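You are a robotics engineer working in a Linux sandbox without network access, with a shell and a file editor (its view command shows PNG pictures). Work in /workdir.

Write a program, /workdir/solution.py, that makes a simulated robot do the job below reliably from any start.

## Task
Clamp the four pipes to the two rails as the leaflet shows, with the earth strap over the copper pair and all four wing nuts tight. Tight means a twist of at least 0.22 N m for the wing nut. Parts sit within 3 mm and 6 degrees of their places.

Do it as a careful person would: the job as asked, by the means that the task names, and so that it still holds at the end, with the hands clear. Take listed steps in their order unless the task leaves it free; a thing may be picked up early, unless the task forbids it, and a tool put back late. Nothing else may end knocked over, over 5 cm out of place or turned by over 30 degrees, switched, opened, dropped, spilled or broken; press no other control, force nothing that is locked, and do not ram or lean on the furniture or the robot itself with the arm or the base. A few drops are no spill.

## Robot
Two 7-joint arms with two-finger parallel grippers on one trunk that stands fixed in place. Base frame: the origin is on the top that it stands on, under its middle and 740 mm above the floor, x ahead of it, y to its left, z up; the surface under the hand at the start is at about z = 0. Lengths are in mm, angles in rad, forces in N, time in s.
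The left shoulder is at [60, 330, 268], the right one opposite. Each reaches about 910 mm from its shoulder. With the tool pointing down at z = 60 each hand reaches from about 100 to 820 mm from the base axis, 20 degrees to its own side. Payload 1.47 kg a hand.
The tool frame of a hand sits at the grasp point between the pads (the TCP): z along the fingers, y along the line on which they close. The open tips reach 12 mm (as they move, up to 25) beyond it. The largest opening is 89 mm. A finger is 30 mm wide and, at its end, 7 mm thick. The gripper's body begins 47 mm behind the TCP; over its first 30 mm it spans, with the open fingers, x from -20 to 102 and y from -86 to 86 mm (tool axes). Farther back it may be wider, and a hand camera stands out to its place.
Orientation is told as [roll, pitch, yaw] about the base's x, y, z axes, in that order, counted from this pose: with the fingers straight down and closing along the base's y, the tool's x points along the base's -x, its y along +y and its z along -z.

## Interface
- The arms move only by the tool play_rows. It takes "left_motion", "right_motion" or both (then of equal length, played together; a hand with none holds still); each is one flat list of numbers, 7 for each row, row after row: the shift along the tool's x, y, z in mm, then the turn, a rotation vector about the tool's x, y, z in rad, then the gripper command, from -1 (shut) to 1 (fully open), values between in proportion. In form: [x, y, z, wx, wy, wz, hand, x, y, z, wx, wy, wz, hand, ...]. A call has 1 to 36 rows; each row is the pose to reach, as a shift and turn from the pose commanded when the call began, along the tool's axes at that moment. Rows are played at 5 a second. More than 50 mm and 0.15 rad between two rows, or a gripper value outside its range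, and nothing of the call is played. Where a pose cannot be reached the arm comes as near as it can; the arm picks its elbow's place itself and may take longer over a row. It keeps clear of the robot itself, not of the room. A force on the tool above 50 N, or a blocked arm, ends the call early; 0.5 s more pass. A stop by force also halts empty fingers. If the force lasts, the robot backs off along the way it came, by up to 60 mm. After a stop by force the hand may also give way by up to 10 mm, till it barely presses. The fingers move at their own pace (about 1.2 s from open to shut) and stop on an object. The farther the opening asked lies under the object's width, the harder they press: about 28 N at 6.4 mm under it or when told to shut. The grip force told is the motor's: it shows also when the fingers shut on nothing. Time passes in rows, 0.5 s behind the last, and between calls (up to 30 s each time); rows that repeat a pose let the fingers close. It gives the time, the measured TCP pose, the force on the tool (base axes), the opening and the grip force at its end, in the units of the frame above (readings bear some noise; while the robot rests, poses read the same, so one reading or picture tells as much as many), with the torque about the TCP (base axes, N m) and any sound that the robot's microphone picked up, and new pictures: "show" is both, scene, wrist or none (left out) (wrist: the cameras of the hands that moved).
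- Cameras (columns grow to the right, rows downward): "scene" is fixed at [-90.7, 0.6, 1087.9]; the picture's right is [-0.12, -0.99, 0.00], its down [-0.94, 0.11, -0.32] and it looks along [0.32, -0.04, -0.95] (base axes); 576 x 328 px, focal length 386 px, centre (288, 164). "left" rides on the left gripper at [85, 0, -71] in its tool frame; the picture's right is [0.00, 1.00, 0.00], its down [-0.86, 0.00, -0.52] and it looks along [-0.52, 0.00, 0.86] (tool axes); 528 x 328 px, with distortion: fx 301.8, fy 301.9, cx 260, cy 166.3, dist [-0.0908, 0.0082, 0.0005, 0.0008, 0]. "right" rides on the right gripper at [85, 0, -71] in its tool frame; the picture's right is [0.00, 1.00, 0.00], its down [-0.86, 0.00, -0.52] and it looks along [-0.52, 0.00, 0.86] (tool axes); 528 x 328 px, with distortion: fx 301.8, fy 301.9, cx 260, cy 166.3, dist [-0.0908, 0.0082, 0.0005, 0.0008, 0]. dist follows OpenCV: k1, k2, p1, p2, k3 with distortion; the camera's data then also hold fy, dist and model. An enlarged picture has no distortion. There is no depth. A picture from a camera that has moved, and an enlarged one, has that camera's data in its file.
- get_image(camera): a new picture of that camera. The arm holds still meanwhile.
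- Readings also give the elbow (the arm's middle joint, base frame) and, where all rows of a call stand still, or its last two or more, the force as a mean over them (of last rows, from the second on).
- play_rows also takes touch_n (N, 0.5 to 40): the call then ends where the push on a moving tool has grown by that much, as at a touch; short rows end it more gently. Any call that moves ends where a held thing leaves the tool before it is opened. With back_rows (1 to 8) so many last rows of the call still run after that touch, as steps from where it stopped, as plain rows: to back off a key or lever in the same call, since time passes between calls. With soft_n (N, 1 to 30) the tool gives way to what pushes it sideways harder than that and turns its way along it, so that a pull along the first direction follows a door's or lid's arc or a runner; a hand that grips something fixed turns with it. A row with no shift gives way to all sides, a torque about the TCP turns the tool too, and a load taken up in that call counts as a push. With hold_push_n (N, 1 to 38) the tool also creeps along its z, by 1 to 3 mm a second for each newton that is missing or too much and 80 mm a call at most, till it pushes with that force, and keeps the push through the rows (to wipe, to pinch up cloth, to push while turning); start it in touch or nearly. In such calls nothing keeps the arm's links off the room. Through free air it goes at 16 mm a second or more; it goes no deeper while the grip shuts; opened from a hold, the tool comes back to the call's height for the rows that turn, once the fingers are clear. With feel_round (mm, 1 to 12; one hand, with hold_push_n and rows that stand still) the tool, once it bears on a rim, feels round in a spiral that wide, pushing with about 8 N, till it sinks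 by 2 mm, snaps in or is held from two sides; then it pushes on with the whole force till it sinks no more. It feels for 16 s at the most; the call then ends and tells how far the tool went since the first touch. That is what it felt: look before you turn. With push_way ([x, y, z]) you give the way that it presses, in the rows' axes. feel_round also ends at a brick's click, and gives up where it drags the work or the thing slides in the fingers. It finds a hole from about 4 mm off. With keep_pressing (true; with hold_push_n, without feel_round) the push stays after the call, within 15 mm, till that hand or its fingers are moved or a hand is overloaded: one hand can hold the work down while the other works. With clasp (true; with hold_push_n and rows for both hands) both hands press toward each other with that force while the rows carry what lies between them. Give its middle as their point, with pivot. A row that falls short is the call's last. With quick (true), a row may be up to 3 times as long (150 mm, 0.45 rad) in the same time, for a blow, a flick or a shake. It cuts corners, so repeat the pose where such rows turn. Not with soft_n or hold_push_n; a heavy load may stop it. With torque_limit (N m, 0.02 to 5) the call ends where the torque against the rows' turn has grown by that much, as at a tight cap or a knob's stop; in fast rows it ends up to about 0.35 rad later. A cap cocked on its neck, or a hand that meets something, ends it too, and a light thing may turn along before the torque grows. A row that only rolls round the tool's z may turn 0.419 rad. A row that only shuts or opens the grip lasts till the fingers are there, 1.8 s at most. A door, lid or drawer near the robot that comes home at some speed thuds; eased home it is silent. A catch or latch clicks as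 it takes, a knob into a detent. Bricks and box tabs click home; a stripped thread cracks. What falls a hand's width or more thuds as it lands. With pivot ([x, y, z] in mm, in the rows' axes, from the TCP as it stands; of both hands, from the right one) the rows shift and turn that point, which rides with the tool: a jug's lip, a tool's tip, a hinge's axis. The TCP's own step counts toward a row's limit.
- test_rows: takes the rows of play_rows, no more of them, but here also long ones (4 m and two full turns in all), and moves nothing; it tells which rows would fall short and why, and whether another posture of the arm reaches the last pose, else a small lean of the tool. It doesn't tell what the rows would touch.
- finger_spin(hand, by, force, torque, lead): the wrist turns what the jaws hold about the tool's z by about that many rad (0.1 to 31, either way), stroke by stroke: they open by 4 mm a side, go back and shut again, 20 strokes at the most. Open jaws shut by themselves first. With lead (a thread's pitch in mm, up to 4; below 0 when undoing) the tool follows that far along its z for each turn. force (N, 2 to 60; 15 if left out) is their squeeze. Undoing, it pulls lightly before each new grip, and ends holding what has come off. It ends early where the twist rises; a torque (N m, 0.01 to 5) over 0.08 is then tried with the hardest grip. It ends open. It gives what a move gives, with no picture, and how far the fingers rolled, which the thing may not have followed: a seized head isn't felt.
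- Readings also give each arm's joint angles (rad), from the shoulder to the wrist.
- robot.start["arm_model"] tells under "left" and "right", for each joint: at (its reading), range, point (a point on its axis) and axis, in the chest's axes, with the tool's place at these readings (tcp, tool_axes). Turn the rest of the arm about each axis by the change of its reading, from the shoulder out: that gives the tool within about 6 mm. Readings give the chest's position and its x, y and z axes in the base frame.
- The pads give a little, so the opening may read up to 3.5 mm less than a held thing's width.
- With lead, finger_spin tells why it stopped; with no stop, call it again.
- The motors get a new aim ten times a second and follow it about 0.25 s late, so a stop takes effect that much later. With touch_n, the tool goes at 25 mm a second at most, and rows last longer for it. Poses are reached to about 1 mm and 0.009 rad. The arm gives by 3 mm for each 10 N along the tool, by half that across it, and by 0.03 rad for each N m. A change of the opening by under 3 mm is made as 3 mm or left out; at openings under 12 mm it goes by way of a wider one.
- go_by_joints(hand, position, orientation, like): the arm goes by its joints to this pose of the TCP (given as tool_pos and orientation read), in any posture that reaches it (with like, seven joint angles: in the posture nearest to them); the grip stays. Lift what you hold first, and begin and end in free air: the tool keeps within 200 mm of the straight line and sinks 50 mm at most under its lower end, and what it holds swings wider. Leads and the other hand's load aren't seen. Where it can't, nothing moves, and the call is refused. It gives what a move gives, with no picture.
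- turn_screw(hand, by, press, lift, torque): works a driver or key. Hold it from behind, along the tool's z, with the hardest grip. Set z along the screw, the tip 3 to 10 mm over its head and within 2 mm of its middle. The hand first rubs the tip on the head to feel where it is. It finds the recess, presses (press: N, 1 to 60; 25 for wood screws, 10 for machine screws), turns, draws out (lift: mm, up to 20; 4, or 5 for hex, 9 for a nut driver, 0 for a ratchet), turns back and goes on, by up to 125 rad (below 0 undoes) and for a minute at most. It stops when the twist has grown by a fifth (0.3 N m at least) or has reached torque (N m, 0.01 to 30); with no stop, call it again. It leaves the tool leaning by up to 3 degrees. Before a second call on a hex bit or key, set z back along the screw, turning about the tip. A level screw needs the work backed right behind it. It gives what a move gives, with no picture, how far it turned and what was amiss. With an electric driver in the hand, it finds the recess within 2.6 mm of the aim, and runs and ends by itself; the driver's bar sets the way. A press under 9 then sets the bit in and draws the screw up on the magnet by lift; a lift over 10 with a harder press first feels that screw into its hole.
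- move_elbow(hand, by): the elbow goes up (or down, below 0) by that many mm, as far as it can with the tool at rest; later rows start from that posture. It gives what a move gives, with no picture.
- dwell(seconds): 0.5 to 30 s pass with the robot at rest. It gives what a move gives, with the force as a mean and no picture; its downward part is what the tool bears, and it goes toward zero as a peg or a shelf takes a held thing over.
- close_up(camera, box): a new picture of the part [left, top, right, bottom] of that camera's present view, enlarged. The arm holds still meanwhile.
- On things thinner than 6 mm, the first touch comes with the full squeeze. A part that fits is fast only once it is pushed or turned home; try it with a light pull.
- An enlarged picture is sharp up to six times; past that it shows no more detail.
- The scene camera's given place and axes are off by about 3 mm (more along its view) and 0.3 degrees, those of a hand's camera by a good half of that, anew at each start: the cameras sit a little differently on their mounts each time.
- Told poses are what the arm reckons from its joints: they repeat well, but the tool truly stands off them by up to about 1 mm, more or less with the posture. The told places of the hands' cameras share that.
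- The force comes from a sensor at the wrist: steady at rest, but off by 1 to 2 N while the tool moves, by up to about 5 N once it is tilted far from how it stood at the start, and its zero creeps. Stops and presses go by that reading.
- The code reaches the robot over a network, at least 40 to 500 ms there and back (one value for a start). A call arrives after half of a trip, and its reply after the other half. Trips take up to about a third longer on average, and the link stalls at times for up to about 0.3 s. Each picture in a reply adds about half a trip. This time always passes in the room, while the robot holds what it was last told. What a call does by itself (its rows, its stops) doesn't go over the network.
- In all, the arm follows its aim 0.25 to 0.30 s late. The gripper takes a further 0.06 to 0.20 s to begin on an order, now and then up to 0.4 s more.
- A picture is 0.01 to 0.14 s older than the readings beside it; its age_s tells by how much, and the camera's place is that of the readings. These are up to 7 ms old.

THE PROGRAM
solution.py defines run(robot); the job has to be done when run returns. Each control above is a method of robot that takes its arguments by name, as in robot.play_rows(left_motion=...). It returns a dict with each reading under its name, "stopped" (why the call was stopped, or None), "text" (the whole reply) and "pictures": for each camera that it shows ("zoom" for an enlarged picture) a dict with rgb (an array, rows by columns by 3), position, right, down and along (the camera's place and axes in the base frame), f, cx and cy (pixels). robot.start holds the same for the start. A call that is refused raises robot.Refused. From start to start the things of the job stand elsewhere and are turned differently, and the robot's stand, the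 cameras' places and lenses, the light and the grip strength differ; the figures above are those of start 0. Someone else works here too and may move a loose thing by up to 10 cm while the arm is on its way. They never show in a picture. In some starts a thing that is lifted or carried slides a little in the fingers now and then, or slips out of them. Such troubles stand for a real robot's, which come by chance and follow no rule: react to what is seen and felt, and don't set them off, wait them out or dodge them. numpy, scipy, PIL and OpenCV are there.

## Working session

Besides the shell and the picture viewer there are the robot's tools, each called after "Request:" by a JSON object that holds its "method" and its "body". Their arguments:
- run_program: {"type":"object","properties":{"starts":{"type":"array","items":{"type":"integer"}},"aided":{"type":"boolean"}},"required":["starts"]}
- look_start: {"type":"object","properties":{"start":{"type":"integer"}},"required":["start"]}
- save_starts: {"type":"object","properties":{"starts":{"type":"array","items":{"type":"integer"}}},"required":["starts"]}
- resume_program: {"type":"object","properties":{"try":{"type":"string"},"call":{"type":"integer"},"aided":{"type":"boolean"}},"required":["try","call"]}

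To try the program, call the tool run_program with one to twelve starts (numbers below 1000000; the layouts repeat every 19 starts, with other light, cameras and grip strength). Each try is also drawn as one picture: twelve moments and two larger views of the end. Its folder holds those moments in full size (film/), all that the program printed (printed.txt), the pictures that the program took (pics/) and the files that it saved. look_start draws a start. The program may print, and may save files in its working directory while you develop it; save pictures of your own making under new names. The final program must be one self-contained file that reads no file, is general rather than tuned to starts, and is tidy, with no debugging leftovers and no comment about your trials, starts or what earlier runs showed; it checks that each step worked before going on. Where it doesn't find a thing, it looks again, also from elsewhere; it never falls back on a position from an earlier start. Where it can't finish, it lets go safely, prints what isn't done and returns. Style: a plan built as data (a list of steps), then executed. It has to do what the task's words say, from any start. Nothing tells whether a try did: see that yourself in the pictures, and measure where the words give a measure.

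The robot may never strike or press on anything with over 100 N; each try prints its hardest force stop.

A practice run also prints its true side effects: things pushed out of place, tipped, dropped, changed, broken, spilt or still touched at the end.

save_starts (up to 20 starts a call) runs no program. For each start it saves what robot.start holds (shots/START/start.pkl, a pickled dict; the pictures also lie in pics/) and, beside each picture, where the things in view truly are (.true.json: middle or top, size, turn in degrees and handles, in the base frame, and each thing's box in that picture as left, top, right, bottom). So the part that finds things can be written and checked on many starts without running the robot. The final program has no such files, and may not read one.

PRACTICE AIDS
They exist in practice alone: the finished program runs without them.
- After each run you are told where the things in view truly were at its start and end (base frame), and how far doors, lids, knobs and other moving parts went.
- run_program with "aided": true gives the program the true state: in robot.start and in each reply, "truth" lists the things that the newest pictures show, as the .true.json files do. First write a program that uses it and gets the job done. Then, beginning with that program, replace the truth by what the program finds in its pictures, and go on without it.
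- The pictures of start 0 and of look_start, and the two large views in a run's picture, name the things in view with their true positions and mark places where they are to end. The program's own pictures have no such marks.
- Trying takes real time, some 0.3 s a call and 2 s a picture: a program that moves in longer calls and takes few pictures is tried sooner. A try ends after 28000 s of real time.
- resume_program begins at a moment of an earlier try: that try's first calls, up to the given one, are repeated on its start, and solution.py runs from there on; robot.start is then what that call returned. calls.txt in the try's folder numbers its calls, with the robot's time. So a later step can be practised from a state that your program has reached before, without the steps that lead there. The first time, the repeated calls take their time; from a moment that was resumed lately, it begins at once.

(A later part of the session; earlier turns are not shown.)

```bash
cd /workdir && sed -n 1,400p src/i_job.py
```

```text
# ---------------------------------------------------------------------------------------------
# Looking, fetching and putting down
# ---------------------------------------------------------------------------------------------

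RELAY_COST, RELEASE, SECTOR, SPIN_OPENING = 4, 7, 210, 50
SLIDES = [*product((-4, 0, 4), (0, 4, 8), (-16, -8, 0, 8, 16)), *product(range(-24, 25, 4), (0,), (0,))]


class Workplace:
    """Both arms and what they know of the room."""

    def __init__(self, robot, kinds):
        self.arms = [Arm(robot, side) for side in ('left', 'right')]
        self.room = Room([arm.chain.shoulder for arm in self.arms])
        self.kinds, self.plates, self.refused, self.mishaps = kinds, {}, [], []

    def wanted(self, kind):
        return self.kinds.count(kind) - sum(part.kind is kind for part in self.room.mounted)

    def user_of(self, step):
        """The arm that is best placed for the step's seat."""
        return min(self.plates, key=lambda arm: abs(arm.radius(moved(self.plates[arm], step.seat[:3, 3])) - 450))

    def send(self, arm, goal):
        (posture,), (able,) = arm.chain.postures(goal)
        return able and travel(arm, self.room.space(), goal, posture)

    def park(self, arm):
        if distance(arm.aim, arm.parking) > 20:
            self.send(arm, arm.parking)

    def make_way(self, arm):
        for other in self.arms:
            if other is not arm:
                self.park(other)

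    def move(self, arm, goal):
        """Take an arm to a pose in free air, with the other one out of the way; tells whether it got there."""
        self.make_way(arm)
        return self.send(arm, goal)

    def view(self, arm, target, reach, bearing=None, pitch=25):
        """Bring the camera to where it sees the target, as near to that bearing and pitch as it can get."""
        space, choices = self.room.space(), np.array(list(product(range(0, 360, 20), (30, 15, 0, -15))))
        tools = np.array([viewpoint(target, turned, reach, tipped, above=8) for turned, tipped in choices])
        joints, able = space.reach(arm, tools, round(arm.opening), 16, 30)
        able &= space.in_sight((tools @ CAMERA)[:, :3, 3], target)
        costs = np.abs(choices[:, 1] - pitch) / 15 + strain(arm, joints) + (
            0.5 * np.abs(joints - arm.joints).sum(1) if bearing is None
            else np.abs((choices[:, 0] - bearing + 180) % 360 - 180) / 15)
        return any(self.move(arm, tools[i]) for i in [i for i in np.argsort(costs) if able[i]][:6])

    def sweep(self, depth):
        """Pictures of the whole table, taken along a line at this depth."""
        pictures = []
        for arm in self.arms[::-1]:
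            shoulder = arm.chain.shoulder[1]
            for y in shoulder + np.sign(shoulder) * np.arange(-230, 571, 200):
                outward = 90 * np.sign(y - shoulder)
                if any(self.move(arm, viewpoint((depth, y, 0), b, 450, 21, 10)) for b in (outward, -outward)):
                    pictures += [arm.photo(box) for box in ((0, 0, 330, 215), (198, 0, 528, 215))]
        return pictures

    def survey(self):
        """Find the plate, the rack, the leaflet and the loose parts."""
        for arm in self.arms:
            if arm.aim[2, 3] < 350:
                arm.go(raised(arm.aim, 350 - arm.aim[2, 3]))
        pictures = []
        for depth in (320, 400, 260):
            pictures += self.sweep(depth)
            table = TopView(pictures)
            (plate, _), (rack, _), (leaflet, _) = found = [
                find_fixture(pictures, shape, table.match(pattern, yaws)) for shape, pattern, yaws in (
                    (PLATE, PLATE_PATTERN, range(-90, 90, 5)), (RACK, RACK_PATTERN, range(-90, 90, 5)),
                    (LEAFLET_FRONT, LEAFLET_PATTERN, range(-45, 45, 3)))]
            if all(borne > least for (_, borne), least in zip(found, (0.55, 0.25, 0.35))):
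                break
        else:
            raise Trouble("the plate, the rack and the leaflet didn't all show")
        self.room.fixtures += [(RACK, rack), (LEAFLET, leaflet), (PLATE, plate)]
        for picture in pictures:
            self.take_in(picture, set(self.kinds))
        self.room.clutter = TopView(pictures, self.room.things()).clutter(TALLEST)
        for arm in self.arms[::-1]:
            self.calibrate(arm)

    def calibrate(self, arm):
        """Measure the plate, and how the arm's camera sits, from four sides."""
        plate, pictures = self.room.fixtures[-1][1], []
        middle = moved(plate, (0, 0, 30))
        if arm.radius(middle) > 760:
            return
        outward = np.degrees(np.arctan2(*(middle - arm.chain.shoulder)[1::-1]))
        for bearing, pitch, reach in ((-120, 10, 330), (-40, 25, 300), (40, 0, 330), (130, 15, 300)):
            if self.view(arm, middle, reach, outward + bearing, pitch):
                pictures.append(arm.photo((40, 0, 488, 278)))
        if len(pictures) < 3:
            return
        mount, plate, borne = calibrate(pictures, PLATE, plate)
        if borne > 0.6:
            plate = max((plate, plate @ turn('z', 180)),
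                        key=lambda place: support([match_edges(picture, STUDS, place, 1) for picture in pictures]))
            arm.mount, self.plates[arm], self.room.fixtures[-1] = mount, plate, (PLATE, plate)

    def take_in(self, picture, kinds, every_rest=False):
        """Bring the list of loose parts up to date with a picture."""
        room = self.room
        settled = picture.shown(room.fixtures + [(part.kind.shape, part.place) for part in room.mounted])
        for seen in sorted(spot_parts(picture, kinds, settled, every_rest), key=lambda part: -part.quality):
            rivals = [part for part in room.loose if np.linalg.norm(part.middle - seen.middle) < 18]
            on_robot = any(np.linalg.norm(seen.middle[:2] - foot[:2, 3]) < 62 for _, foot in room.fixtures[:3])
            if not on_robot and seen.quality > max([DOUBTFUL] + [part.quality for part in rivals]):
                room.loose = [part for part in room.loose if part not in rivals] + [seen]

    def search(self, kind, near):
        """Look for a part of this kind, first around where it may be and then all over the table."""
        def sure():
            return sum(part.kind is kind and part.quality > SURE for part in self.room.loose)
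        before, plate = sure(), self.room.fixtures[-1][1]
        spots = sorted(lattice((90, 550), span(600, plate[1, 3]), (0, 0), 240), key=lambda s: np.linalg.norm(s - near))
        near = np.array([*near[:2], 0])
        for spot, bearing in [(near, None), (near, 0), (near, 120), (near, 240), *((spot, None) for spot in spots)]:
            spot = spot + (0, 0, min(40, self.room.space().ground(spot)))
            for arm in sorted(self.arms, key=lambda arm: abs(arm.radius(spot) - 350)):
                if self.view(arm, spot, 330, bearing):
                    picture = arm.photo((40, 0, 488, 278))
                    self.room.loose = [part for part in self.room.loose if not vanished(picture, part)]
                    before = min(before, sure())
                    self.take_in(picture, {other for other in self.kinds if self.wanted(other)})
                    if sure() <= before:
                        self.take_in(picture, {kind}, every_rest=True)
                    break
            if sure() > before:
                return

    def inspect(self, arm, part):
        """Measure a loose part from close by."""
        kind, shape = part.kind, part.kind.shape
        picture = arm.photo_of(moved(part.place, shape.corners), 18)
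        others = picture.shown(self.room.things(without=part))

        def refit(place, slack):
            place, borne = fit([picture], shape, place, slack, 4, others=others)
            return Sighting(kind, place, borne * likeness(picture, shape, place, others))
        seen = refit(part.place, (4, 4, 0.3, 0.5, 0.5, 4))
        if seen.quality < 0.8 or kind is NUT:
            spot = moved(part.place, shape.middle if kind.anchor is None else kind.anchor)
            floor = max(0, moved(part.place, shape.corners)[:, 2].min())
            rival = sight(picture, kind, (*spot[:2], floor * (floor > 2)), 14, range(len(kind.rests)), others)
            seen = max(seen, refit(rival.place, (2, 2, 0.5, 3, 3, 2)), key=lambda option: option.quality)
        if seen.quality < SURE - 0.1 * (part.quality > SURE):
            self.room.loose.remove(part)
            raise Missing(f"the {kind.name} isn't where it was seen", kind, part.middle)
        part.place, part.quality = seen.place, max(seen.quality, SURE + 0.01)

    def is_refused(self, arm, tool):
        return any(by is arm and distance(tool, other) < 12 and angle_between(tool, other) < 7
                   for by, other in self.refused)

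    def seat_poses(self, arm, step, load, headroom=0.5):
        """Tool poses at which the arm can mount what it holds, with their costs, the best first."""
        if arm not in self.plates:
            return []
        space, seat, grip = self.room.space(), self.plates[arm] @ step.seat, load.grip
        tools = np.array([seat @ turn('z', yaw) @ inverse(load.place) for yaw in step.yaws])
        joints, able = space.reach(arm, tools, grip.width + RELEASE, 0, headroom)
        able &= (lean(tools) < step.lean) & space.reach(arm, [raised(tool, 75) for tool in tools], grip.width, 6, 3)[1]
        costs = strain(arm, joints) + lean(tools) / 15
        if step.kind is NUT:
            for angle in range(30, SECTOR + 1, 30):
                turned = joints + np.eye(7)[6] * arm.chain.clockwise * np.radians(angle)
                able &= np.abs(turned[:, 6]) < arm.chain.limits[6, 1] - 0.05
                able &= space.fits_hand(tools @ turn('z', angle), SPIN_OPENING, 2, 0.5)
                costs = np.maximum(costs, strain(arm, turned))
        return sorted(((costs[i], tools[i]) for i in np.flatnonzero(able) if not self.is_refused(arm, tools[i])),
                      key=lambda option: option[0])

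    def best_grasp(self, step, part):
        """The cheapest way on with this part: straight to the step's seat, by way of a free spot, or a push."""
        space = self.room.space(without=part)
        setback = 4 * sum(np.linalg.norm(spot - part.middle) < 25 for spot in self.mishaps)
        best = None
        for option in self.ranked(space, part, grasps(space, part)):
            if best and option.cost + setback >= best.cost:
                break
            load = Load(part.kind, option.held, option.grip)
            ways = [(RELAY_COST + cost, False) for cost, _ in ways_down(load, option.tool @ option.held)[:1]]
            if step.accepts(load):
                ways += [(cost / 2, True) for cost, _ in self.seat_poses(option.arm, step, load)[:1]]
            for cost, direct in ways:
                if not best or option.cost + setback + cost < best.cost:
                    best = replace(option, cost=option.cost + setback + cost, direct=direct)
        if not best or best.cost > PUSH_COST:
            options = self.ranked(space, part, pushes(space, self.arms, part))[:1] + [best] * bool(best)
            best = min(options, key=lambda option: option.cost, default=None)
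        return best

    def ranked(self, space, part, options):
        """The options that an arm can take, the cheapest first."""
        options = [option for arm in self.arms if arm.radius(part.middle) < 850
                   for option in within_reach(arm, space, part, options) if not self.is_refused(arm, option.tool)]
        for option in options:
            option.cost += 1.5 * (not self.is_looking(option, part))
        return sorted(options, key=lambda option: option.cost)

    @staticmethod
    def is_looking(grasp, part):
        look = look_pose(grasp.tool, part.kind.shape, part.place)
        return distance(grasp.arm.aim, look) < 30 and angle_between(grasp.arm.aim, look) < 25

    def choose(self, step):
        """The part of the step's kind that is easiest to take."""
        for searched in (False, True):
            parts = sorted((part for part in self.room.loose if part.kind is step.kind), key=lambda part: -part.quality)
            plans = [(self.best_grasp(step, part), part) for rank, part in enumerate(parts)
                     if rank < self.wanted(step.kind) or part.quality > 0.8]
            plans = [(grasp.cost + 30 * (part.quality < SURE), part) for grasp, part in plans if grasp]
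            if plans:
                return min(plans, key=lambda plan: plan[0])[1]
            if not searched:
                self.search(step.kind, self.room.fixtures[-1][1][:3, 3])
        raise Trouble(f'no {step.kind.name} is to be had')

    def approach(self, step, part):
        """Bring a hand to where it sees the part and can go on to grasp it."""
        measured = False
        for _ in range(40):
            grasp = self.best_grasp(step, part)
            if grasp is None:
                break
            arm = grasp.arm
            self.make_way(arm)
            if measured and self.is_looking(grasp, part):
                if arm.can(grasp.path):
                    return grasp
            elif arm.could(grasp.tool) and self.move(arm, look_pose(grasp.tool, part.kind.shape, part.place)):
                self.inspect(arm, part)
                measured = True
                continue
            self.refused.append((arm, grasp.tool))
        raise Trouble(f'no hand gets at the {part.kind.name}')

    def take(self, step, part):
        """Pick the part up, or push it to where that can be done; gives the grasp."""
        grasp = self.approach(step, part)
        try:
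            grasp.arm.set_grip(grasp.grip.opening)
            if grasp.arm.go(grasp.before):
                raise Trouble(f"the hand doesn't get down to the {part.kind.name}")
            (self.push if grasp.held is None else self.pick)(part, grasp)
        except Trouble:
            self.refused.append((grasp.arm, grasp.tool))
            self.mishaps.append(part.middle)
            raise
        return grasp

    def push(self, part, grasp):
        arm, tool, way = grasp.arm, grasp.tool, unit(grasp.push)
        stop = arm.go(tool, 5, touch_n=3) or arm.go(shift(*grasp.push) @ tool, 5, touch_n=12)
        slid = max(0, (arm.tool - tool)[:3, 3] @ way)
        behind = shift(*-min(slid, 4) * way) @ raised(arm.aim, 2)
        arm.play([behind, behind @ shift(z=-20), behind @ shift(z=-45)])
        arm.set_grip(SPIN_OPENING)
        self.room.loose.remove(part)
        self.search(part.kind, part.middle + 0.7 * slid * way)
        if stop and slid < 30:
            raise Trouble(f"the {part.kind.name} can't be pushed that way")

    def pick(self, part, grasp):
        arm, grip, tool = grasp.arm, grasp.grip, grasp.tool
        above = tool @ shift(z=-grip.bite - 30)
        on_floor = overlaps(tool[None], part, grip)[0] < 7 and part.kind is NUT
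        arm.go(raised(tool, -4 * on_floor), 5, touch_n=2 if on_floor else 4)
        if arm.tool[2, 3] > tool[2, 3] + 3:
            arm.go(above)
            raise Trouble(f'the fingers met something on the way to the {part.kind.name}')
        if on_floor:
            arm.go(raised(arm.aim, 1.2))
        arm.set_grip(0)
        if not -3.6 < arm.opening - grip.width < 2.5 or arm.opening < 2:
            width = arm.opening
            arm.set_grip(grip.opening)
            arm.go(above)
            raise Trouble(f'the fingers shut on {width:.0f} mm instead of {grip.width:.0f} mm')
        self.room.loose.remove(part)
        arm.load = Load(part.kind, shift(*-between(tool, arm.tool)[:3] * (1, 0, 1)) @ grasp.held, grip)
        arm.go(above, 15)
        self.lift_clear(arm)
        self.measure_load(arm)

    def lift_clear(self, arm):
        """Raise the hand until it and its load are free of the things below."""
        tools = np.array([raised(arm.aim, height) for height in range(0, 100, 10)])
        first = np.argmax(self.room.space().fits_hand(tools, round(arm.opening), 6, 10, arm.load))
        if first:
            arm.go(tools[first], 15)

    @staticmethod
    def measure_load(arm):
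        """See how the load lies in the fingers, in which it may have slid or turned."""
        load, shape = arm.load, arm.load.kind.shape
        if load.kind in PIPES:
            return 1
        picture = arm.photo_of(moved(arm.tool @ load.place, shape.corners), 8)

        def refit(slide):
            place, borne = fit([picture], shape, picture.tool @ slide @ load.place, (2, 0.3, 1, 0.3, 2, 0.3), 2.5,
                               picture.tool[:3, :3])
            return inverse(picture.tool) @ place, borne
        held, borne = refit(np.eye(4))
        if borne < 0.75:
            pads = shift(z=tip_length(load.grip.width) - 5)
            rival, better = max((refit(shift(x, 0, z) @ pads @ turn('y', tilt) @ inverse(pads))
                                 for x, z, tilt in SLIDES), key=lambda result: result[1])
            if better > borne + 0.1:
                held, borne = rival, better
        if borne > 0.45:
            load.place = held
        return borne

    @staticmethod
    def let_go(arm, spare):
        """Open the fingers and draw the hand off; gives the part as it was left."""
        load, arm.load = arm.load, None
        part = Sighting(load.kind, arm.tool @ load.place, 0.9)
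        arm.set_grip(min(FULL_OPENING, arm.opening + spare))
        arm.go(raised(arm.aim, 50), 25)
        return part

    def set_down(self, arm, user):
        """Put the load on a free spot of the table, for the user arm to take it from there."""
        load = arm.load
        ways = [tool for _, tool in ways_down(load, arm.aim @ load.place)]
        ways.append(set_down_pose(load, downward((0, 0, 0), 0) @ pose(axes=load.place[:3, :3])))
        for tool in (tool for way in ways for tool in set_down_poses(arm, self.room.space(), way, user)[:4]):
            if not (self.move(arm, raised(tool, 45)) and arm.can(arm.line(tool))):
                continue
            arm.go(raised(tool, 35))
            arm.go(raised(tool, -8), 3, touch_n=3)
            if arm.tool[2, 3] < tool[2, 3] + 8:
                part = self.let_go(arm, 16)
                part.place = settled(part.kind, part.place)
                self.room.loose.append(part)
                return
            arm.go(raised(tool, 60))
        raise Trouble(f'there is no room to put the {arm.load.kind.name} down')

    def withdraw(self, arm):
        """Put down what the hand still holds, and take it clear of the work."""
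        with suppress(Trouble):
            if arm.load:
                self.lift_clear(arm)
                self.set_down(arm, arm)
        with suppress(Trouble):
            if arm.load:
                arm.go(raised(arm.aim, -arm.aim[2, 3]), 5, touch_n=3)
                self.let_go(arm, 16)
            self.park(arm)


# ---------------------------------------------------------------------------------------------
# Mounting
# ---------------------------------------------------------------------------------------------

THREAD_PITCH, THREAD_START, TIGHT = 1.25, 5, 0.36


def rolled(tool, angle, step, sinking=0.0):
    """Poses that turn the tool clockwise in steps of so many degrees, and go down by so much for each turn."""
    angles = np.linspace(0, angle, int(np.ceil(abs(angle) / step)) + 1)[1:]
    return [tool @ shift(z=sinking * a / 360) @ turn('z', a) for a in angles]


def hemmed_in(place, part):
    """Whether a loose part lies so near the plate that the pipes, once they are on, leave no room for the fingers."""
    corners = moved(inverse(place.room.fixtures[-1][1]) @ part.place, part.kind.shape.corners)
    gap = np.linalg.norm(np.maximum(0, np.abs(corners[:, :2]) - 100), axis=1).min()
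    lying_nut = part.kind is NUT and part.place[2, 2] < 0.5
    return part.kind not in PIPES and part.quality > SURE and gap < (55 if lying_nut else 25)


def make_room(place, step):
    """Move the parts that the pipes would hem in to free spots."""
    for _ in range(12):
        options = [(place.best_grasp(step, part), part) for part in place.room.loose if hemmed_in(place, part)]
        options = [(grasp.cost, part) for grasp, part in options if grasp]
        if not options:
            return
        arm = place.take(step, min(options, key=lambda option: option[0])[1]).arm
        if arm.load:
            place.set_down(arm, place.user_of(step))


def come_over(place, arm, step, tool, height):
    """Bring the hand to this height over a pose from which it can do the step; tells whether it got there."""
    if arm.could(tool) and place.move(arm, raised(tool, height)):
        turning = rolled(tool, SECTOR, 20) if step.kind is NUT else []
        if arm.can(arm.line(tool) + turning):
            return True
```

```bash
cd /workdir && sed -n 400,600p src/i_job.py; cat src/j_plan.py; cat dev/log.py; cat tmp/st.py tmp/mk.sh
```

```text
            return True
    place.refused.append((arm, tool))
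    return False


def hover(place, arm, step, height):
    """Bring the load to this height over its seat; gives the seat, turned as the load is."""
    for _, tool in place.seat_poses(arm, step, arm.load, headroom=-2.5)[:8]:
        if come_over(place, arm, step, tool, height):
            return tool @ arm.load.place
    raise Trouble(f"the {arm.side} hand doesn't get to the seat")


def sight_studs(place, arm, step, seat):
    """The seat, moved to where the camera sees the studs from both sides of the load."""
    tips, tool = moved(place.plates[arm], step.studs), seat @ inverse(arm.load.place)
    above = raised(tool, step.entry + 25)
    shifts = []
    for tip, side in zip(tips[[0, -1]], (1, -1)):
        eye = (above @ CAMERA)[:3, 3]
        ray = tool[:3, :3] @ (-0.17, 0.22 * side, 1)
        view = shift(*(tip - ray * (tip[2] - eye[2]) / ray[2] - eye)) @ above
        if place.room.space().fits_hand(view, arm.load.grip.width, 6, 6, arm.load) and arm.can(arm.line(view)):
            arm.go(view)
            found, shown = find_stud_end(arm.photo_of(tip[None], 12), tip)
            if shown > 0.45:
                shifts.append(found - tip)
    return shift(*np.mean(shifts, 0)) @ seat if shifts else seat


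def over_seat(arm, seat):
    return arm.carried[2, 3] - seat[2, 3]


def lower(arm, seat, height, to=-3, step=4):
    """Come over the seat at this height, and go on down until the load touches something."""
    tool = seat @ inverse(arm.load.place)
    arm.play(arm.line(raised(tool, height + 14)) + [raised(tool, height + h) for h in (7, 2, 0, 0)])
    arm.go(raised(tool, to), step, touch_n=4)


def check_hold(place, arm, seat):
    """Make sure that the load still lies in the fingers as it did."""
    place.measure_load(arm)
    error = between(seat, arm.carried)
    if np.linalg.norm(error[:2]) > 2.5 or np.degrees(np.linalg.norm(error[3:])) > 3:
        raise Trouble(f'the {arm.load.kind.name} has shifted in the fingers')


def slip_on(place, arm, step):
    """Slip a saddle, a top or the strap over its studs."""
    seat = sight_studs(place, arm, step, hover(place, arm, step, step.entry + 40))
    place.measure_load(arm)
    lower(arm, seat, step.entry + 4)
    if over_seat(arm, seat) > 1.5:
        arm.go(raised(arm.aim, -over_seat(arm, seat) - 3), 3, touch_n=6)
    for push in (6, 12):
        if over_seat(arm, seat) > 1.5:
            check_hold(place, arm, seat)
        if over_seat(arm, seat) > 1.5:
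            arm.press([arm.aim] * 3, push, feel_round=4)
    if over_seat(arm, seat) > 2.5:
        raise Trouble(f'the {step.kind.name} stays {over_seat(arm, seat):.0f} mm over its seat')
    confirm(place, arm, step, seat)


def lay_in(place, arm, step):
    """Lay a pipe in the grooves of its saddles."""
    seat = hover(place, arm, step, 75)
    lower(arm, seat, 38, to=-4)
    for push in (6, 9):
        if over_seat(arm, seat) > 1.5:
            arm.go(raised(arm.aim, -over_seat(arm, seat) - 3), 4, touch_n=push)
    if over_seat(arm, seat) > 15:
        raise Trouble(f'the {step.kind.name} stays {over_seat(arm, seat):.0f} mm over its seat')
    confirm(place, arm, step, seat)


def confirm(place, arm, step, seat):
    """Let go, and see whether the part sits."""
    shape, part = step.kind.shape, place.let_go(arm, RELEASE)
    place.room.loose.append(part)
    look = look_pose(arm.aim, shape, seat)
    if arm.can(arm.line(look)):
        arm.go(look)
    picture = arm.photo_of(moved(seat, shape.corners), 8)
    others = picture.shown(place.room.things(without=part))
    starts, slack = [seat, part.place], (2, 2, 1, 0.5, 0.5, 2)
    if step.kind in PIPES:
        starts, slack = [seat @ shift(x) for x in (0, -5, 5, -10, 10)], (3, 0.3, 0.05, 0.01, 0.01, 0.3)
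    part.place, borne = max((fit([picture], shape, start, slack, 3, seat[:3, :3], others) for start in starts),
                            key=lambda result: result[1])
    error = between(seat, part.place)
    if borne < 0.45 or np.linalg.norm(error[:3]) > 2.7 or np.degrees(np.linalg.norm(error[4:])) > 4.5:
        raise Trouble(f"the {step.kind.name} doesn't sit right")
    place.room.loose.remove(part)
    place.room.mounted.append(part)


def start_nut(place, arm, step):
    """Set a wing nut on its stud, and turn it until the thread holds it against a pull."""
    seat = sight_studs(place, arm, step, hover(place, arm, step, step.entry + 40))
    place.measure_load(arm)
    lower(arm, seat, step.entry + 4, to=step.entry - THREAD_START - 3, step=1.5)
    if over_seat(arm, seat) > step.entry - THREAD_START + 1.5:
        check_hold(place, arm, seat)
        arm.press([arm.aim] * 3, 5, feel_round=3)
    axis = shift(*arm.carried[:2, 3])
    arm.press([axis @ turn('z', -angle) @ inverse(axis) @ arm.aim for angle in range(8, 121, 8)], 4)
    if over_seat(arm, seat) > step.entry - 2 or not arm.go(raised(arm.aim, 6), 0.7, touch_n=6):
        raise Trouble("the wing nut doesn't catch the thread")
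    place.room.mounted.append(place.let_go(arm, 20))


def find_nut(place, arm, nut, seat):
    """Measure how far a nut on its stud is turned and how high it stands."""
    picture = arm.photo_of(moved(seat, NUT.shape.corners), 14)
    others = picture.shown(place.room.things(without=nut))
    starts = search(picture, NUT.shape, [raised(seat @ turn('z', yaw), height) for yaw in range(0, 180, 6)
                                         for height in np.arange(0, 9.1, 1.5)], 0, 3)
    found, borne = max((fit([picture], NUT.shape, start, (0.05, 1, 2, 0.1, 0.1, 5), 2.5, seat[:3, :3], others)
                        for start in starts), key=lambda result: result[1])
    if borne < 0.55:
        raise Trouble("the wing nut doesn't show on its stud")
    nut.place = found


def grip_wings(arm, path):
    """Follow the path with open fingers, and shut them on the wings."""
    if arm.play(path + path[-1:] * 2, [SPIN_OPENING] * (len(path) + 1) + [0]) or not 2 < arm.opening < 6.5:
        raise Trouble("the fingers don't get hold of the wings")


def turn_down(arm, first, height, idle):
    """Turn a nut that stands so far over its seat until it is tight, by strokes that begin near the pose first."""
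    def room():
        return SECTOR + 20 - (heading(first) - heading(arm.aim) + 20) % 360

    for _ in range(24):
        angle = room()
        path = rolled(arm.aim, angle, 20 if height > 2.5 else 8, THREAD_PITCH * (arm.aim[2, 3] > first[2, 3] + 0.6))
        if arm.play(path + path[-1:] * 2, torque_limit=0.15):
            for _ in range(int(room() / 2.5) + 1):
                arm.play(rolled(arm.aim, 2.5, 2.5) * 2)
                if arm.torque[2] - idle > TIGHT:
                    return
        height -= THREAD_PITCH * angle / 360
        centred = shift(*np.clip(arm.force[:2] / 13, -1, 1)) @ arm.aim
        grip_wings(arm, [centred, *rolled(centred, -180, 23)])
    raise Trouble("the wing nut doesn't get tight")


def tighten(place, step):
    """Turn a wing nut down its stud until it is tight."""
    seat = place.room.fixtures[-1][1] @ step.seat
    nut = min((part for part in place.room.mounted if part.kind is NUT), key=lambda part: distance(part.place, seat))
    grasp = Load(NUT, inverse(downward((0, 0, step.entry + 2.5 + tip_length(4)), 0)), WING_FLATS)
    place.room.mounted.remove(nut)
    options = [(cost + 2 * (distance(arm.aim, tool) > 150), arm, tool)
               for arm in place.arms for cost, tool in place.seat_poses(arm, step, grasp)]
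    place.room.mounted.append(nut)
    for _, arm, first in sorted(options, key=lambda option: option[0]):
        if come_over(place, arm, step, first, 35):
            break
    else:
        raise Trouble('no hand gets at the wing nut')
    place.refused.append((arm, first))
    seat = first @ grasp.place
    arm.set_grip(SPIN_OPENING + 10)
    find_nut(place, arm, nut, seat)
    height, idle = nut.place[2, 3] - seat[2, 3], arm.torque[2]
    tool = shift(*(nut.place - seat)[:2, 3], max(0, height - 2)) @ first
    try:
        if arm.go(tool, 5, touch_n=4):
            raise Trouble('the fingers met something on the way to the wings')
        grip_wings(arm, [tool, *rolled(tool, (heading(seat) - heading(nut.place) + 10) % 180 - 10, 23)])
        turn_down(arm, first, height, idle)
    finally:
        arm.set_grip(SPIN_OPENING + 10)
        arm.go(raised(arm.aim, 35), 25)
    find_nut(place, arm, nut, pose(seat[:3, 3], arm.aim[:3, :3]) @ LEVEL)
    if nut.place[2, 3] > seat[2, 3] + 3:
        raise Trouble('the wing nut binds before it is down')
# ---------------------------------------------------------------------------------------------
# The plan
# ---------------------------------------------------------------------------------------------

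ATTEMPTS = 20


@dataclass
class Step:
    """A part to mount, with its seat and the tips of its studs in the plate's axes."""
    name: str
    kind: Kind
    work: callable
    seat: np.ndarray
    studs: tuple = ()
    yaws: tuple = (0, 180)
    lean: float = 22
    fetch: bool = True

    @property
    def entry(self):
        """How far over its seat the part meets the studs."""
        return self.studs[0][2] - self.seat[2, 3]

    def accepts(self, load):
        """Whether a part that is held this way can be mounted."""
        upright = lean(self.seat @ inverse(load.place)) < self.lean
        return load.kind is self.kind and upright and (load.kind is not NUT or load.grip is WING_FLATS)


def make_plan():
    """The steps in the leaflet's order."""
    saddles, pipes, tops, straps, nuts = [], [], [], [], []
    for saddle, top, (y, tip), offset, pair in ((SMALL_SADDLE, SMALL_TOP, SMALL_STUD, 21, (HOT_PIPE, COLD_PIPE)),
                                                (LARGE_SADDLE, LARGE_TOP, LARGE_STUD, 26, (WASTE_PIPE, WASTE_PIPE))):
        axis = RAIL_TOP - KEY_DEPTH + saddle.shape.high[2] + 0.7
        face = axis + 0.7 + top.shape.high[2]
        studs = [(x, y, tip) for x in RAILS]
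        for pipe, side, where in zip(pair, (1, -1), ('left', 'right')):
            pipes.append(Step(f'{pipe.name} in the {where} grooves', pipe, lay_in, shift(0, y + side * offset, axis)))
        if saddle is SMALL_SADDLE:
            straps.append(Step('earth strap over the copper pair', STRAP, slip_on, shift(0, y, face), studs))
            face += STRAP_THICKNESS
        for x, stud, rail in zip(RAILS, studs, ('near', 'far')):
            across = shift(x, y) @ turn('z', 90)
            saddles.append(Step(f'{saddle.name} on the {rail} rail', saddle, slip_on,
                                raised(across, RAIL_TOP - KEY_DEPTH), [stud]))
            tops.append(Step(f'{top.name} on the {rail} rail', top, slip_on, raised(across, axis + 0.7), [stud]))
            nuts.append(Step(f'wing nut on the {rail} {top.name}', NUT, start_nut, shift(x, y, face), [stud],
                             yaws=range(0, 360, 15), lean=4))
            nuts.append(replace(nuts[-1], name=f'{nuts[-1].name} tight', work=tighten, fetch=False))
    room = Step('room beside the plate', None, make_room, shift(), fetch=False)
    return [*saddles, room, *pipes, *tops, *straps, *nuts]


def carry_out(place, step):
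    """Do one step; after trouble look again and try anew."""
    place.refused, missing, mountings = [], None, 0
    for _ in range(ATTEMPTS):
        try:
            if missing:
                lost, missing = missing, None
                place.search(lost.kind, lost.near)
            arm = next((arm for arm in place.arms if arm.load), None)
            if arm:
                place.lift_clear(arm)
            elif not step.fetch:
                return step.work(place, step)
            else:
                grasp = place.take(step, place.choose(step))
                arm, mountings = grasp.arm, 3 * grasp.direct
            if mountings:
                mountings -= 1
                return step.work(place, arm, step)
            if arm.load:
                place.set_down(arm, place.user_of(step))
        except Trouble as trouble:
            print(f'{step.name}: {trouble}')
            missing = trouble if isinstance(trouble, Missing) else None
    if step.kind:
        raise Trouble(f'gave up after {ATTEMPTS} attempts')


def run(robot):
    plan = make_plan()
    place = Workplace(robot, [step.kind for step in plan if step.fetch])
    try:
        place.survey()
        while plan:
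            carry_out(place, plan[0])
            print('done:', plan.pop(0).name)
    except Trouble as trouble:
        print(f'stopped: {trouble}')
        print('not done:', '; '.join(step.name for step in plan))
    for arm in place.arms:
        place.withdraw(arm)


# ---- development instrumentation ----
import pickle, time as _time
np.set_printoptions(precision=1, suppress=True, linewidth=220)
_S = dict(clock=0, n=0, truth=[], last=None)
_print = print
_LOG = open('log.txt', 'w', buffering=1)
def L(*a): _print(f"[{_S['clock']:.0f}|{_S['n']}]", *a, file=_LOG)
def print(*a): L('PRINT', *a); (_print(str(a[0])[:90]) if str(a[0]).startswith('stopped') else None)
def P(T): return f"{T[:3,3]} b{heading(T):.0f} l{lean(T):.0f}"
def six(v): return np.r_[v[:3], np.degrees(v[3:])]
class Spy:
    def __init__(s, r): s.r = r; s.start = r.start; s.Refused = r.Refused
    def __getattr__(s, n):
        def f(**k):
            _S['n'] += 1
            try: d = getattr(s.r, n)(**k)
            except s.Refused as e:
                (L('   REFUSED', n, str(e)[:150]) if 'found no way' not in str(e) else None); raise
            _S['clock'] = d.get('clock', _S['clock']); _S['last'] = d
            if d.get('truth'):
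                t = d['truth']; _S['truth'] = t.get('things', t) if isinstance(t, dict) else t
            ex = [l for l in d['text'].split('\n') if l and not l.startswith(('left_', 'right_', 'clock', 'chest'))]
            if n == 'test_rows':
                if 'every row is' not in d['text']: L('   test', ' '.join(ex)[:300])
            elif n != 'close_up':
                side = k.get('hand') or ('left' if 'left_motion' in k else 'right')
                o = {a: b for a, b in k.items() if a in ('touch_n', 'hold_push_n', 'torque_limit', 'feel_round')}
                ex = [e.replace('the force on the tool changed by as much as was asked','touch').replace('stopped in row','st').split('; the ')[0][:100] for e in ex if 'joints allow' not in e and 'stops so far' not in e and 'arm so far' not in e]
                if any('leant' in e or 'blocked' in e for e in ex): L('PRINT LEANT:', ex[0], d[side+'_joint angles'])
                if o or ex or VERBOSE: L('   ', n[:4], side[0], o or '', np.array(d[side+'_tool_pos']), 'F', np.array(d[side+'_ft_force']), 'Tz', d[side+'_torque'][2], 'w', d[side+'_opening'], 'q7', d[side+'_joint angles'][6], ex or '')
            return d
        return f
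VERBOSE = False
_pics = []
def _wrap(owner, name, before=None, after=None):
    g = owner[name] if isinstance(owner, dict) else getattr(owner, name)
    static = not isinstance(owner, dict) and isinstance(owner.__dict__[name], staticmethod)
    def f(*a, **k):
        b = before(*a, **k) if before else None
        r = g(*a, **k)
        if after: after(r, b, *a, **k)
        return r
    if isinstance(owner, dict): owner[name] = f
    else: setattr(owner, name, staticmethod(f) if static else f)
def _true(kind, p):
    c = [t for t in _S['truth'] if t['name'].split()[0] == kind.name.split()[0] and t['name'].split()[-1] == kind.name.split()[-1]]
    if not c: return ''
    t = min(c, key=lambda t: np.linalg.norm(p-t['centre'])); return f"true {p-t['centre']} y{t['yaw']} t{t['tilt']}"
def _shot(r, b, arm, *a, **k):
    _S['pic'] = r; _pics.append(dict(n=_S['n'], side=arm.side, pic=_S['last']['pictures']['zoom'], opening=arm.opening, mount=arm.mount, load=arm.load and (arm.load.kind.name, arm.load.place)))
def _draw(tag, shape, place, others=()):
    p = _S['pic']; im = p.rgb.copy()
    for u, v in p.pixels(outline(p, shape, place, others)[0]): cv2.circle(im, (int(u*8), int(v*8)), 6, (255, 0, 255), -1, cv2.LINE_AA, 3)
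    _pics[-1].update(tag=tag, place=place); cv2.imwrite(f"v{_S['n']:04d}_{tag}.jpg", im[:, :, ::-1])
_wrap(Arm, 'photo', after=_shot)
_wrap(Workplace, 'calibrate', after=lambda r, b, s, arm: L('cal', arm.side, six(between(np.eye(4), arm.mount)), P(s.plates[arm]) if arm in s.plates else None))
_wrap(Workplace, 'survey', after=lambda r, b, s: L('survey', '; '.join(f"{p.kind.name} {p.middle[:2].round()} {p.quality:.2f}" for p in sorted(s.room.loose, key=lambda p: (p.kind.name, -p.quality)))))
def _ins(r, b, s, arm, part): L('inspect', part.kind.name, part.middle, 'moved', part.middle-b, f'q{part.quality:.2f} up{part.place[2,2]:.2f}', _true(part.kind, part.middle)); _draw('insp', part.kind.shape, part.place)
_wrap(Workplace, 'inspect', lambda s, arm, part: part.middle, _ins)
_wrap(Workplace, 'pick', lambda s, part, g: L('PICK', part.kind.name, g.arm.side, 'w', g.grip.width, P(g.tool), f'cost {g.cost:.1f}', 'direct' if g.direct else 'relay'))
_wrap(Workplace, 'push', lambda s, part, g: L('PUSH', part.kind.name, g.arm.side, part.middle, P(g.tool), 'by', g.push, f'cost {g.cost:.1f}'))
_wrap(globals(), 'slip_out', after=lambda r, b, arm, space: r and L('  SLIPPED OUT to', P(arm.aim)))
def _ml(r, b, arm): L('  load', six(between(b, arm.load.place)), f'borne {r:.2f} w{arm.opening}', _true(arm.load.kind, moved(arm.tool@arm.load.place, arm.load.kind.shape.middle))); _draw('load', arm.load.kind.shape, _S['pic'].tool@arm.load.place)
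_wrap(Workplace, 'measure_load', lambda arm: arm.load.place, _ml)
_wrap(Workplace, 'search', lambda s, kind, near: L('SEARCH', kind.name, near), lambda r, b, s, kind, near: L('found', '; '.join(f'{p.middle[:2].round()} q{p.quality:.2f} u{p.place[2,2]:.1f}' for p in s.room.loose if p.kind is kind and p.quality > 0.5)))
_wrap(Workplace, 'set_down', after=lambda r, b, s, arm, *a: L('SET DOWN', s.room.loose[-1].middle))
_wrap(Workplace, 'send', after=lambda r, b, s, arm, goal: r or L('  NO WAY', arm.side, P(goal), 'from', P(arm.aim), arm.joints.tolist()))
def _fit(r, b, pictures, shape, place, *a, **k):
    _S['fit'] = r
STUD_END = Shape([mark(circle(3.15, 0, 0, 0)), block((0, 1), span(1), (-30, -29), OTHER, False)], 1)
def _st(r, b, picture, tip): L('  stud', r[0]-tip, f'{r[1]:.2f}'); _draw('stud', STUD_END, shift(*r[0]))
_wrap(globals(), 'find_stud_end', after=_st)
_wrap(globals(), 'fit', after=_fit)
def _cf(r, b, place, arm, step, seat):
    p = place.room.mounted[-1]; L('  confirm', six(between(seat, p.place)), f"{_S['fit'][1]:.2f}", _true(p.kind, moved(seat, p.kind.shape.middle))); _draw('conf', p.kind.shape, p.place)
_wrap(globals(), 'confirm', lambda place, arm, step, seat: L(f'  seated {over_seat(arm, seat):.1f}', arm.force), _cf)
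_wrap(globals(), 'lower', after=lambda r, b, arm, seat, h, **k: L('  lowered', f'over {over_seat(arm, seat):.1f} (from {h:.1f})', (arm.carried-seat)[:2,3]))
def _fn(r, b, place, arm, nut, seat): L('  nut', six(between(seat, nut.place)), f"{_S['fit'][1]:.2f}", _true(NUT, nut.middle)); _draw('nut', NUT.shape, nut.place)
_wrap(globals(), 'find_nut', after=_fn)
import io, base64, zlib
def _named():
    d = {k: v for k, v in globals().items() if isinstance(v, (Kind, Shape))}
    d.update({k+'.shape': v.shape for k, v in d.items() if isinstance(v, Kind)})
    d.update({f'{k.name}.g{i}': g for k, gs in GRIPS.items() for i, g in enumerate(gs)})
    return d
def _save(r, b, place, step):
    names = {id(v): k for k, v in _named().items()}
    class Pk(pickle.Pickler):
        def persistent_id(s, o): return 'robot' if isinstance(o, Spy) else (o.__name__ if isinstance(o, type) and o.__name__ in globals() and globals()[o.__name__] is o and not o.__module__.startswith(('scipy', 'numpy')) else names.get(id(o)))
    place.done = getattr(place, 'done', len(place.room.mounted) - 1) + 1
    place.room.key = place.room.last_space = None
    f = io.BytesIO(); Pk(f).dump((place, _S['n']))
    open(f'state{place.done:02d}_{_S["n"]}.bin', 'wb').write(base64.b64encode(zlib.compress(f.getvalue())))
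_wrap(globals(), 'carry_out', after=_save)
_wrap(Workplace, 'survey', after=lambda r, b, s: _save(r, b, s, None))
def _resume(text, extra=0, count=99):
    global Workplace, make_plan
    mp, W = make_plan, Workplace
    def load(robot, kinds):
        names = {**globals(), **_named(), 'robot': robot, 'Workplace': W}
        class Un(pickle.Unpickler):
            def persistent_load(s, k): return names[k]
        place, _S['n'] = Un(io.BytesIO(zlib.decompress(base64.b64decode(text)))).load()
        W.survey = lambda s: None
        for a in place.arms: a.chain.clockwise = np.sign(a.chain.axes[6] @ a.chain.tool[:3, 2])
        place.mishaps = getattr(place, 'mishaps', [])
        place.done += extra
        place.kinds = kinds; del _S['plan'][:place.done]; del _S['plan'][count:]
        globals()['Workplace'] = W
        return place
    def plan(): _S['plan'] = mp(); return _S['plan']
    Workplace, make_plan = load, plan
_run = run
def run(robot):
    try: _run(Spy(robot))
    finally:
        L('END cpu', _time.process_time()); _print('end', _S['clock'], _S['n'])
        if KEEP: pickle.dump(_pics, open('pics.pkl', 'wb'))
KEEP = True
"""offline: load a saved state.  place,plan=state('033_start13',3)"""
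import glob,pickle,io,zlib,base64,sys
import __main__ as M
src=''.join(open(f).read()+'\n\n' for f in sorted(glob.glob('/workdir/src/[a-z]_*.py')))
exec(compile(src,'sol','exec'),M.__dict__)
G=M.__dict__
G['np'].set_printoptions(precision=1,suppress=True,linewidth=200)
def named():
    d = {k: v for k, v in G.items() if isinstance(v, (G['Kind'], G['Shape']))}
    d.update({k+'.shape': v.shape for k, v in d.items() if isinstance(v, G['Kind'])})
    d.update({f'{k.name}.g{i}': g for k, gs in G['GRIPS'].items() for i, g in enumerate(gs)})
    return d
def state(run,n):
    names={**G,**named(),'robot':None}
    class Un(pickle.Unpickler):
        def persistent_load(s,k): return names[k]
    f=glob.glob(f'/workdir/runs/{run}/state{n:02d}_*.bin')[0]
    return Un(io.BytesIO(zlib.decompress(base64.b64decode(open(f).read())))).load()[0],G['make_plan']()
def P(T): return f"{T[:3,3]} b{G['heading'](T):.0f} l{G['lean'](T):.0f}"
def pics(run): return pickle.load(open(f'/workdir/runs/{run}/pics.pkl','rb'))
def layout(s):
    class Fake: start=pickle.load(open(f'/workdir/shots/{s}/start.pkl','rb'))
    d=pickle.load(open(f'/workdir/tmp/lay/{s}.pkl','rb')); plan=G['make_plan']()
    place=G['Workplace'](Fake,[st.kind for st in plan if st.fetch]); kinds={k.name:k for k in place.kinds}
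    for a in place.arms:
        a.aim=a.tool=a.parking; a.joints=a.chain.postures(a.aim)[0][0]
        if a.side in d['plates']: place.plates[a]=d['plates'][a.side]
    place.room.fixtures+=list(zip((G['RACK'],G['LEAFLET'],G['PLATE']),d['fix'])); place.room.clutter=d['clutter']
    place.room.loose=[G['Sighting'](kinds[k],p,q) for k,p,q in d['loose']]
    return place,plan
__all__=[k for k in {**G,**globals()} if not k.startswith('_')]
globals().update({k:v for k,v in G.items() if k not in globals()})
#!/bin/bash
cd /workdir; for f in src/[a-z]_*.py; do python3 -c "import sys;print(open('$f').read().rstrip()+'\n\n')"; done | python3 -c "import sys;print(sys.stdin.read().rstrip())" > solution.py
for f in "$@"; do cat dev/$f.py >> solution.py; done
python3 -c "compile(open('solution.py').read(),'s','exec')"; wc -l solution.py
```

```bash
cd /workdir; cat tmp/rep.py tmp/lg.sh tmp/res.sh tmp/t_push.py; cat tmp/t_self3.py
```

```text
import sys,glob,re,collections
for d in sorted(glob.glob(f'/workdir/runs/{sys.argv[1]}_*')):
    try: t=open(d+'/log.txt').read().split('\n')
    except: print(d,'no log');continue
    done=sum('PRINT done' in l for l in t)
    print('==',d.split('/')[-1],'done',done,t[-2][:40],'picks',sum('PICK' in l for l in t),'noway',sum('NO WAY' in l for l in t),'search',sum('SEARCH' in l for l in t),'feel',sum('feel_round' in l for l in t))
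    c=collections.OrderedDict()
    for l in t:
        if 'PRINT' in l and 'PRINT done' not in l and 'PRINT not done' not in l:
            k,m=l.split(' PRINT ',1); c.setdefault(m[:120],[]).append(k)
    for m,k in c.items(): print('  ',k[0],m,f'x{len(k)}' if len(k)>1 else '')
#!/bin/bash
# lg.sh RUN from to [width]
awk -F'[|\\]]' -v a=$2 -v b=$3 '$2>=a && $2<=b' /workdir/runs/$1/log.txt | sed 's/     play//; s/ hand would fall short//; s/(1 is at the shoulder)//; s/another posture of the arm reaches the last pose/ALT/; s/no clear posture reaches the last pose from here/NOALT/; s/ (\(right\|left\) hand)//' | cut -c1-${4:-170}
#!/bin/bash
# tmp/res.sh RUN NN [extra [count]]: append resume from state NN of that run; prints the call number
f=$(ls /workdir/runs/$1/state$2_*.bin); echo "_resume('$(cat $f)', ${3:-0}, ${4:-99})" >> /workdir/solution.py; echo call $(basename $f .bin | cut -d_ -f2)
from st import *
import time
for run,n,kind in (('033_start13',2,LARGE_SADDLE),('033_start15',13,NUT),('033_start15',4,NUT),('033_start17',19,NUT),('033_start17',4,NUT),('033_start18',13,NUT),('033_start16',13,NUT),('033_start16',4,NUT),('033_start14',12,STRAP)):
    place,plan=state(run,n); place.mishaps=[]; place.refused=[]
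    step=[s for s in plan if s.kind is kind][0]
    print(run,n)
    for part in place.room.loose:
        if part.kind is kind and part.quality>SURE:
            t=time.time(); g=place.best_grasp(step,part)
            print('  ',part.middle[:2].round(),'hem' if hemmed_in(place,part) else '   ',g and (g.arm.side,g.grip.width,P(g.tool),round(g.cost,1),np.round(g.push).tolist()),f'{time.time()-t:.1f}s')
from st import *
import pickle
from scipy.optimize import least_squares
rows=[r for r in pickle.load(open('self.pkl','rb')) if r['ok'] and 'joint' not in r['why'] and r['ang']<0.02 and not (r['r']>155 and r['tag'][-3]>=40) and r['r']<250]
S=pickle.load(open('/workdir/shots/0/start.pkl','rb'))
ch={'own':Chain(S,'right'),'other':Chain(S,'left')}; c=ch['own'].shoulder
T=np.array([r['T'] for r in rows]); op=np.array([r['op'] for r in rows])
fw=[ch[r['tag'][0]].forward(r['q'][None]) for r in rows]
J6=np.array([f[1][0,5] for f in fw]); EL=np.array([f[1][0,3] for f in fw]); own=np.array([r['tag'][0]=='own' for r in rows])
Q=np.array([r['q'] for r in rows])
names='z0,fa,fz,fR,la,lz,lR,cx,cz,cR,wR,wz,q4,wR2,jR'.split(',')
def gaps(p):
    z0,fa,fz,fR,la,lz,lR,cx,cz,cR,wR,wz,q4,wR2,jR=p; z0=np.clip(z0,0,110)
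    def d(P):
        return np.hypot(np.linalg.norm(P[:,:2]-c[:2],axis=1),np.minimum(0,P[:,2]-z0))
    def at(x,y,z): return T[:,:3,3]+T[:,:3,0]*np.reshape(x,(-1,1))+T[:,:3,1]*np.reshape(y,(-1,1))+T[:,:3,2]*np.reshape(z,(-1,1))
    tl=tip_length(op)
    return np.array([np.minimum(*(d(at(0,s*(op/2+fa),tl+fz)) for s in (1,-1)))-fR,np.minimum(*(d(at(0,s*(la+0*op),lz)) for s in (1,-1)))-lR,d(at(cx,0,cz))-cR,d(at(0,0,wz))-np.where(own,wR,wR2),np.where(own,(q4/100-Q[:,3])*200,d(J6)-jR)]).T
p0=np.array([70,5,-15,90,0,-35,108,85,-80,95,185,-247.,305,125,190])
rng=np.random.default_rng(0); best=None
for i in range(25):
    r=least_squares(lambda p:np.r_[gaps(p).min(1),(p-p0)*0.1],p0+rng.normal(size=len(p0))*6*(i>0),loss='soft_l1',f_scale=2)
    if best is None or r.cost<best.cost: best=r
print(dict(zip(names,best.x.round(1).tolist())))
g=gaps(best.x); m=g.min(1); print(np.percentile(m,[0,2,10,50,90,98,100]))
for k in range(g.shape[1]):
  for o in (True,False):
    s=(g.argmin(1)==k)&(own==o)
    if s.any(): print(k,o,s.sum(),np.percentile(m[s],[0,10,50,90,100]))
for i in np.argsort(-abs(m))[:25]: print([int(x) if not isinstance(x,str) else x for x in rows[i]['tag']],op[i].round(),rows[i]['r'],rows[i]['why'][-9:],g[i].round(),rows[i]['q'].round(1), J6[i].round())
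```

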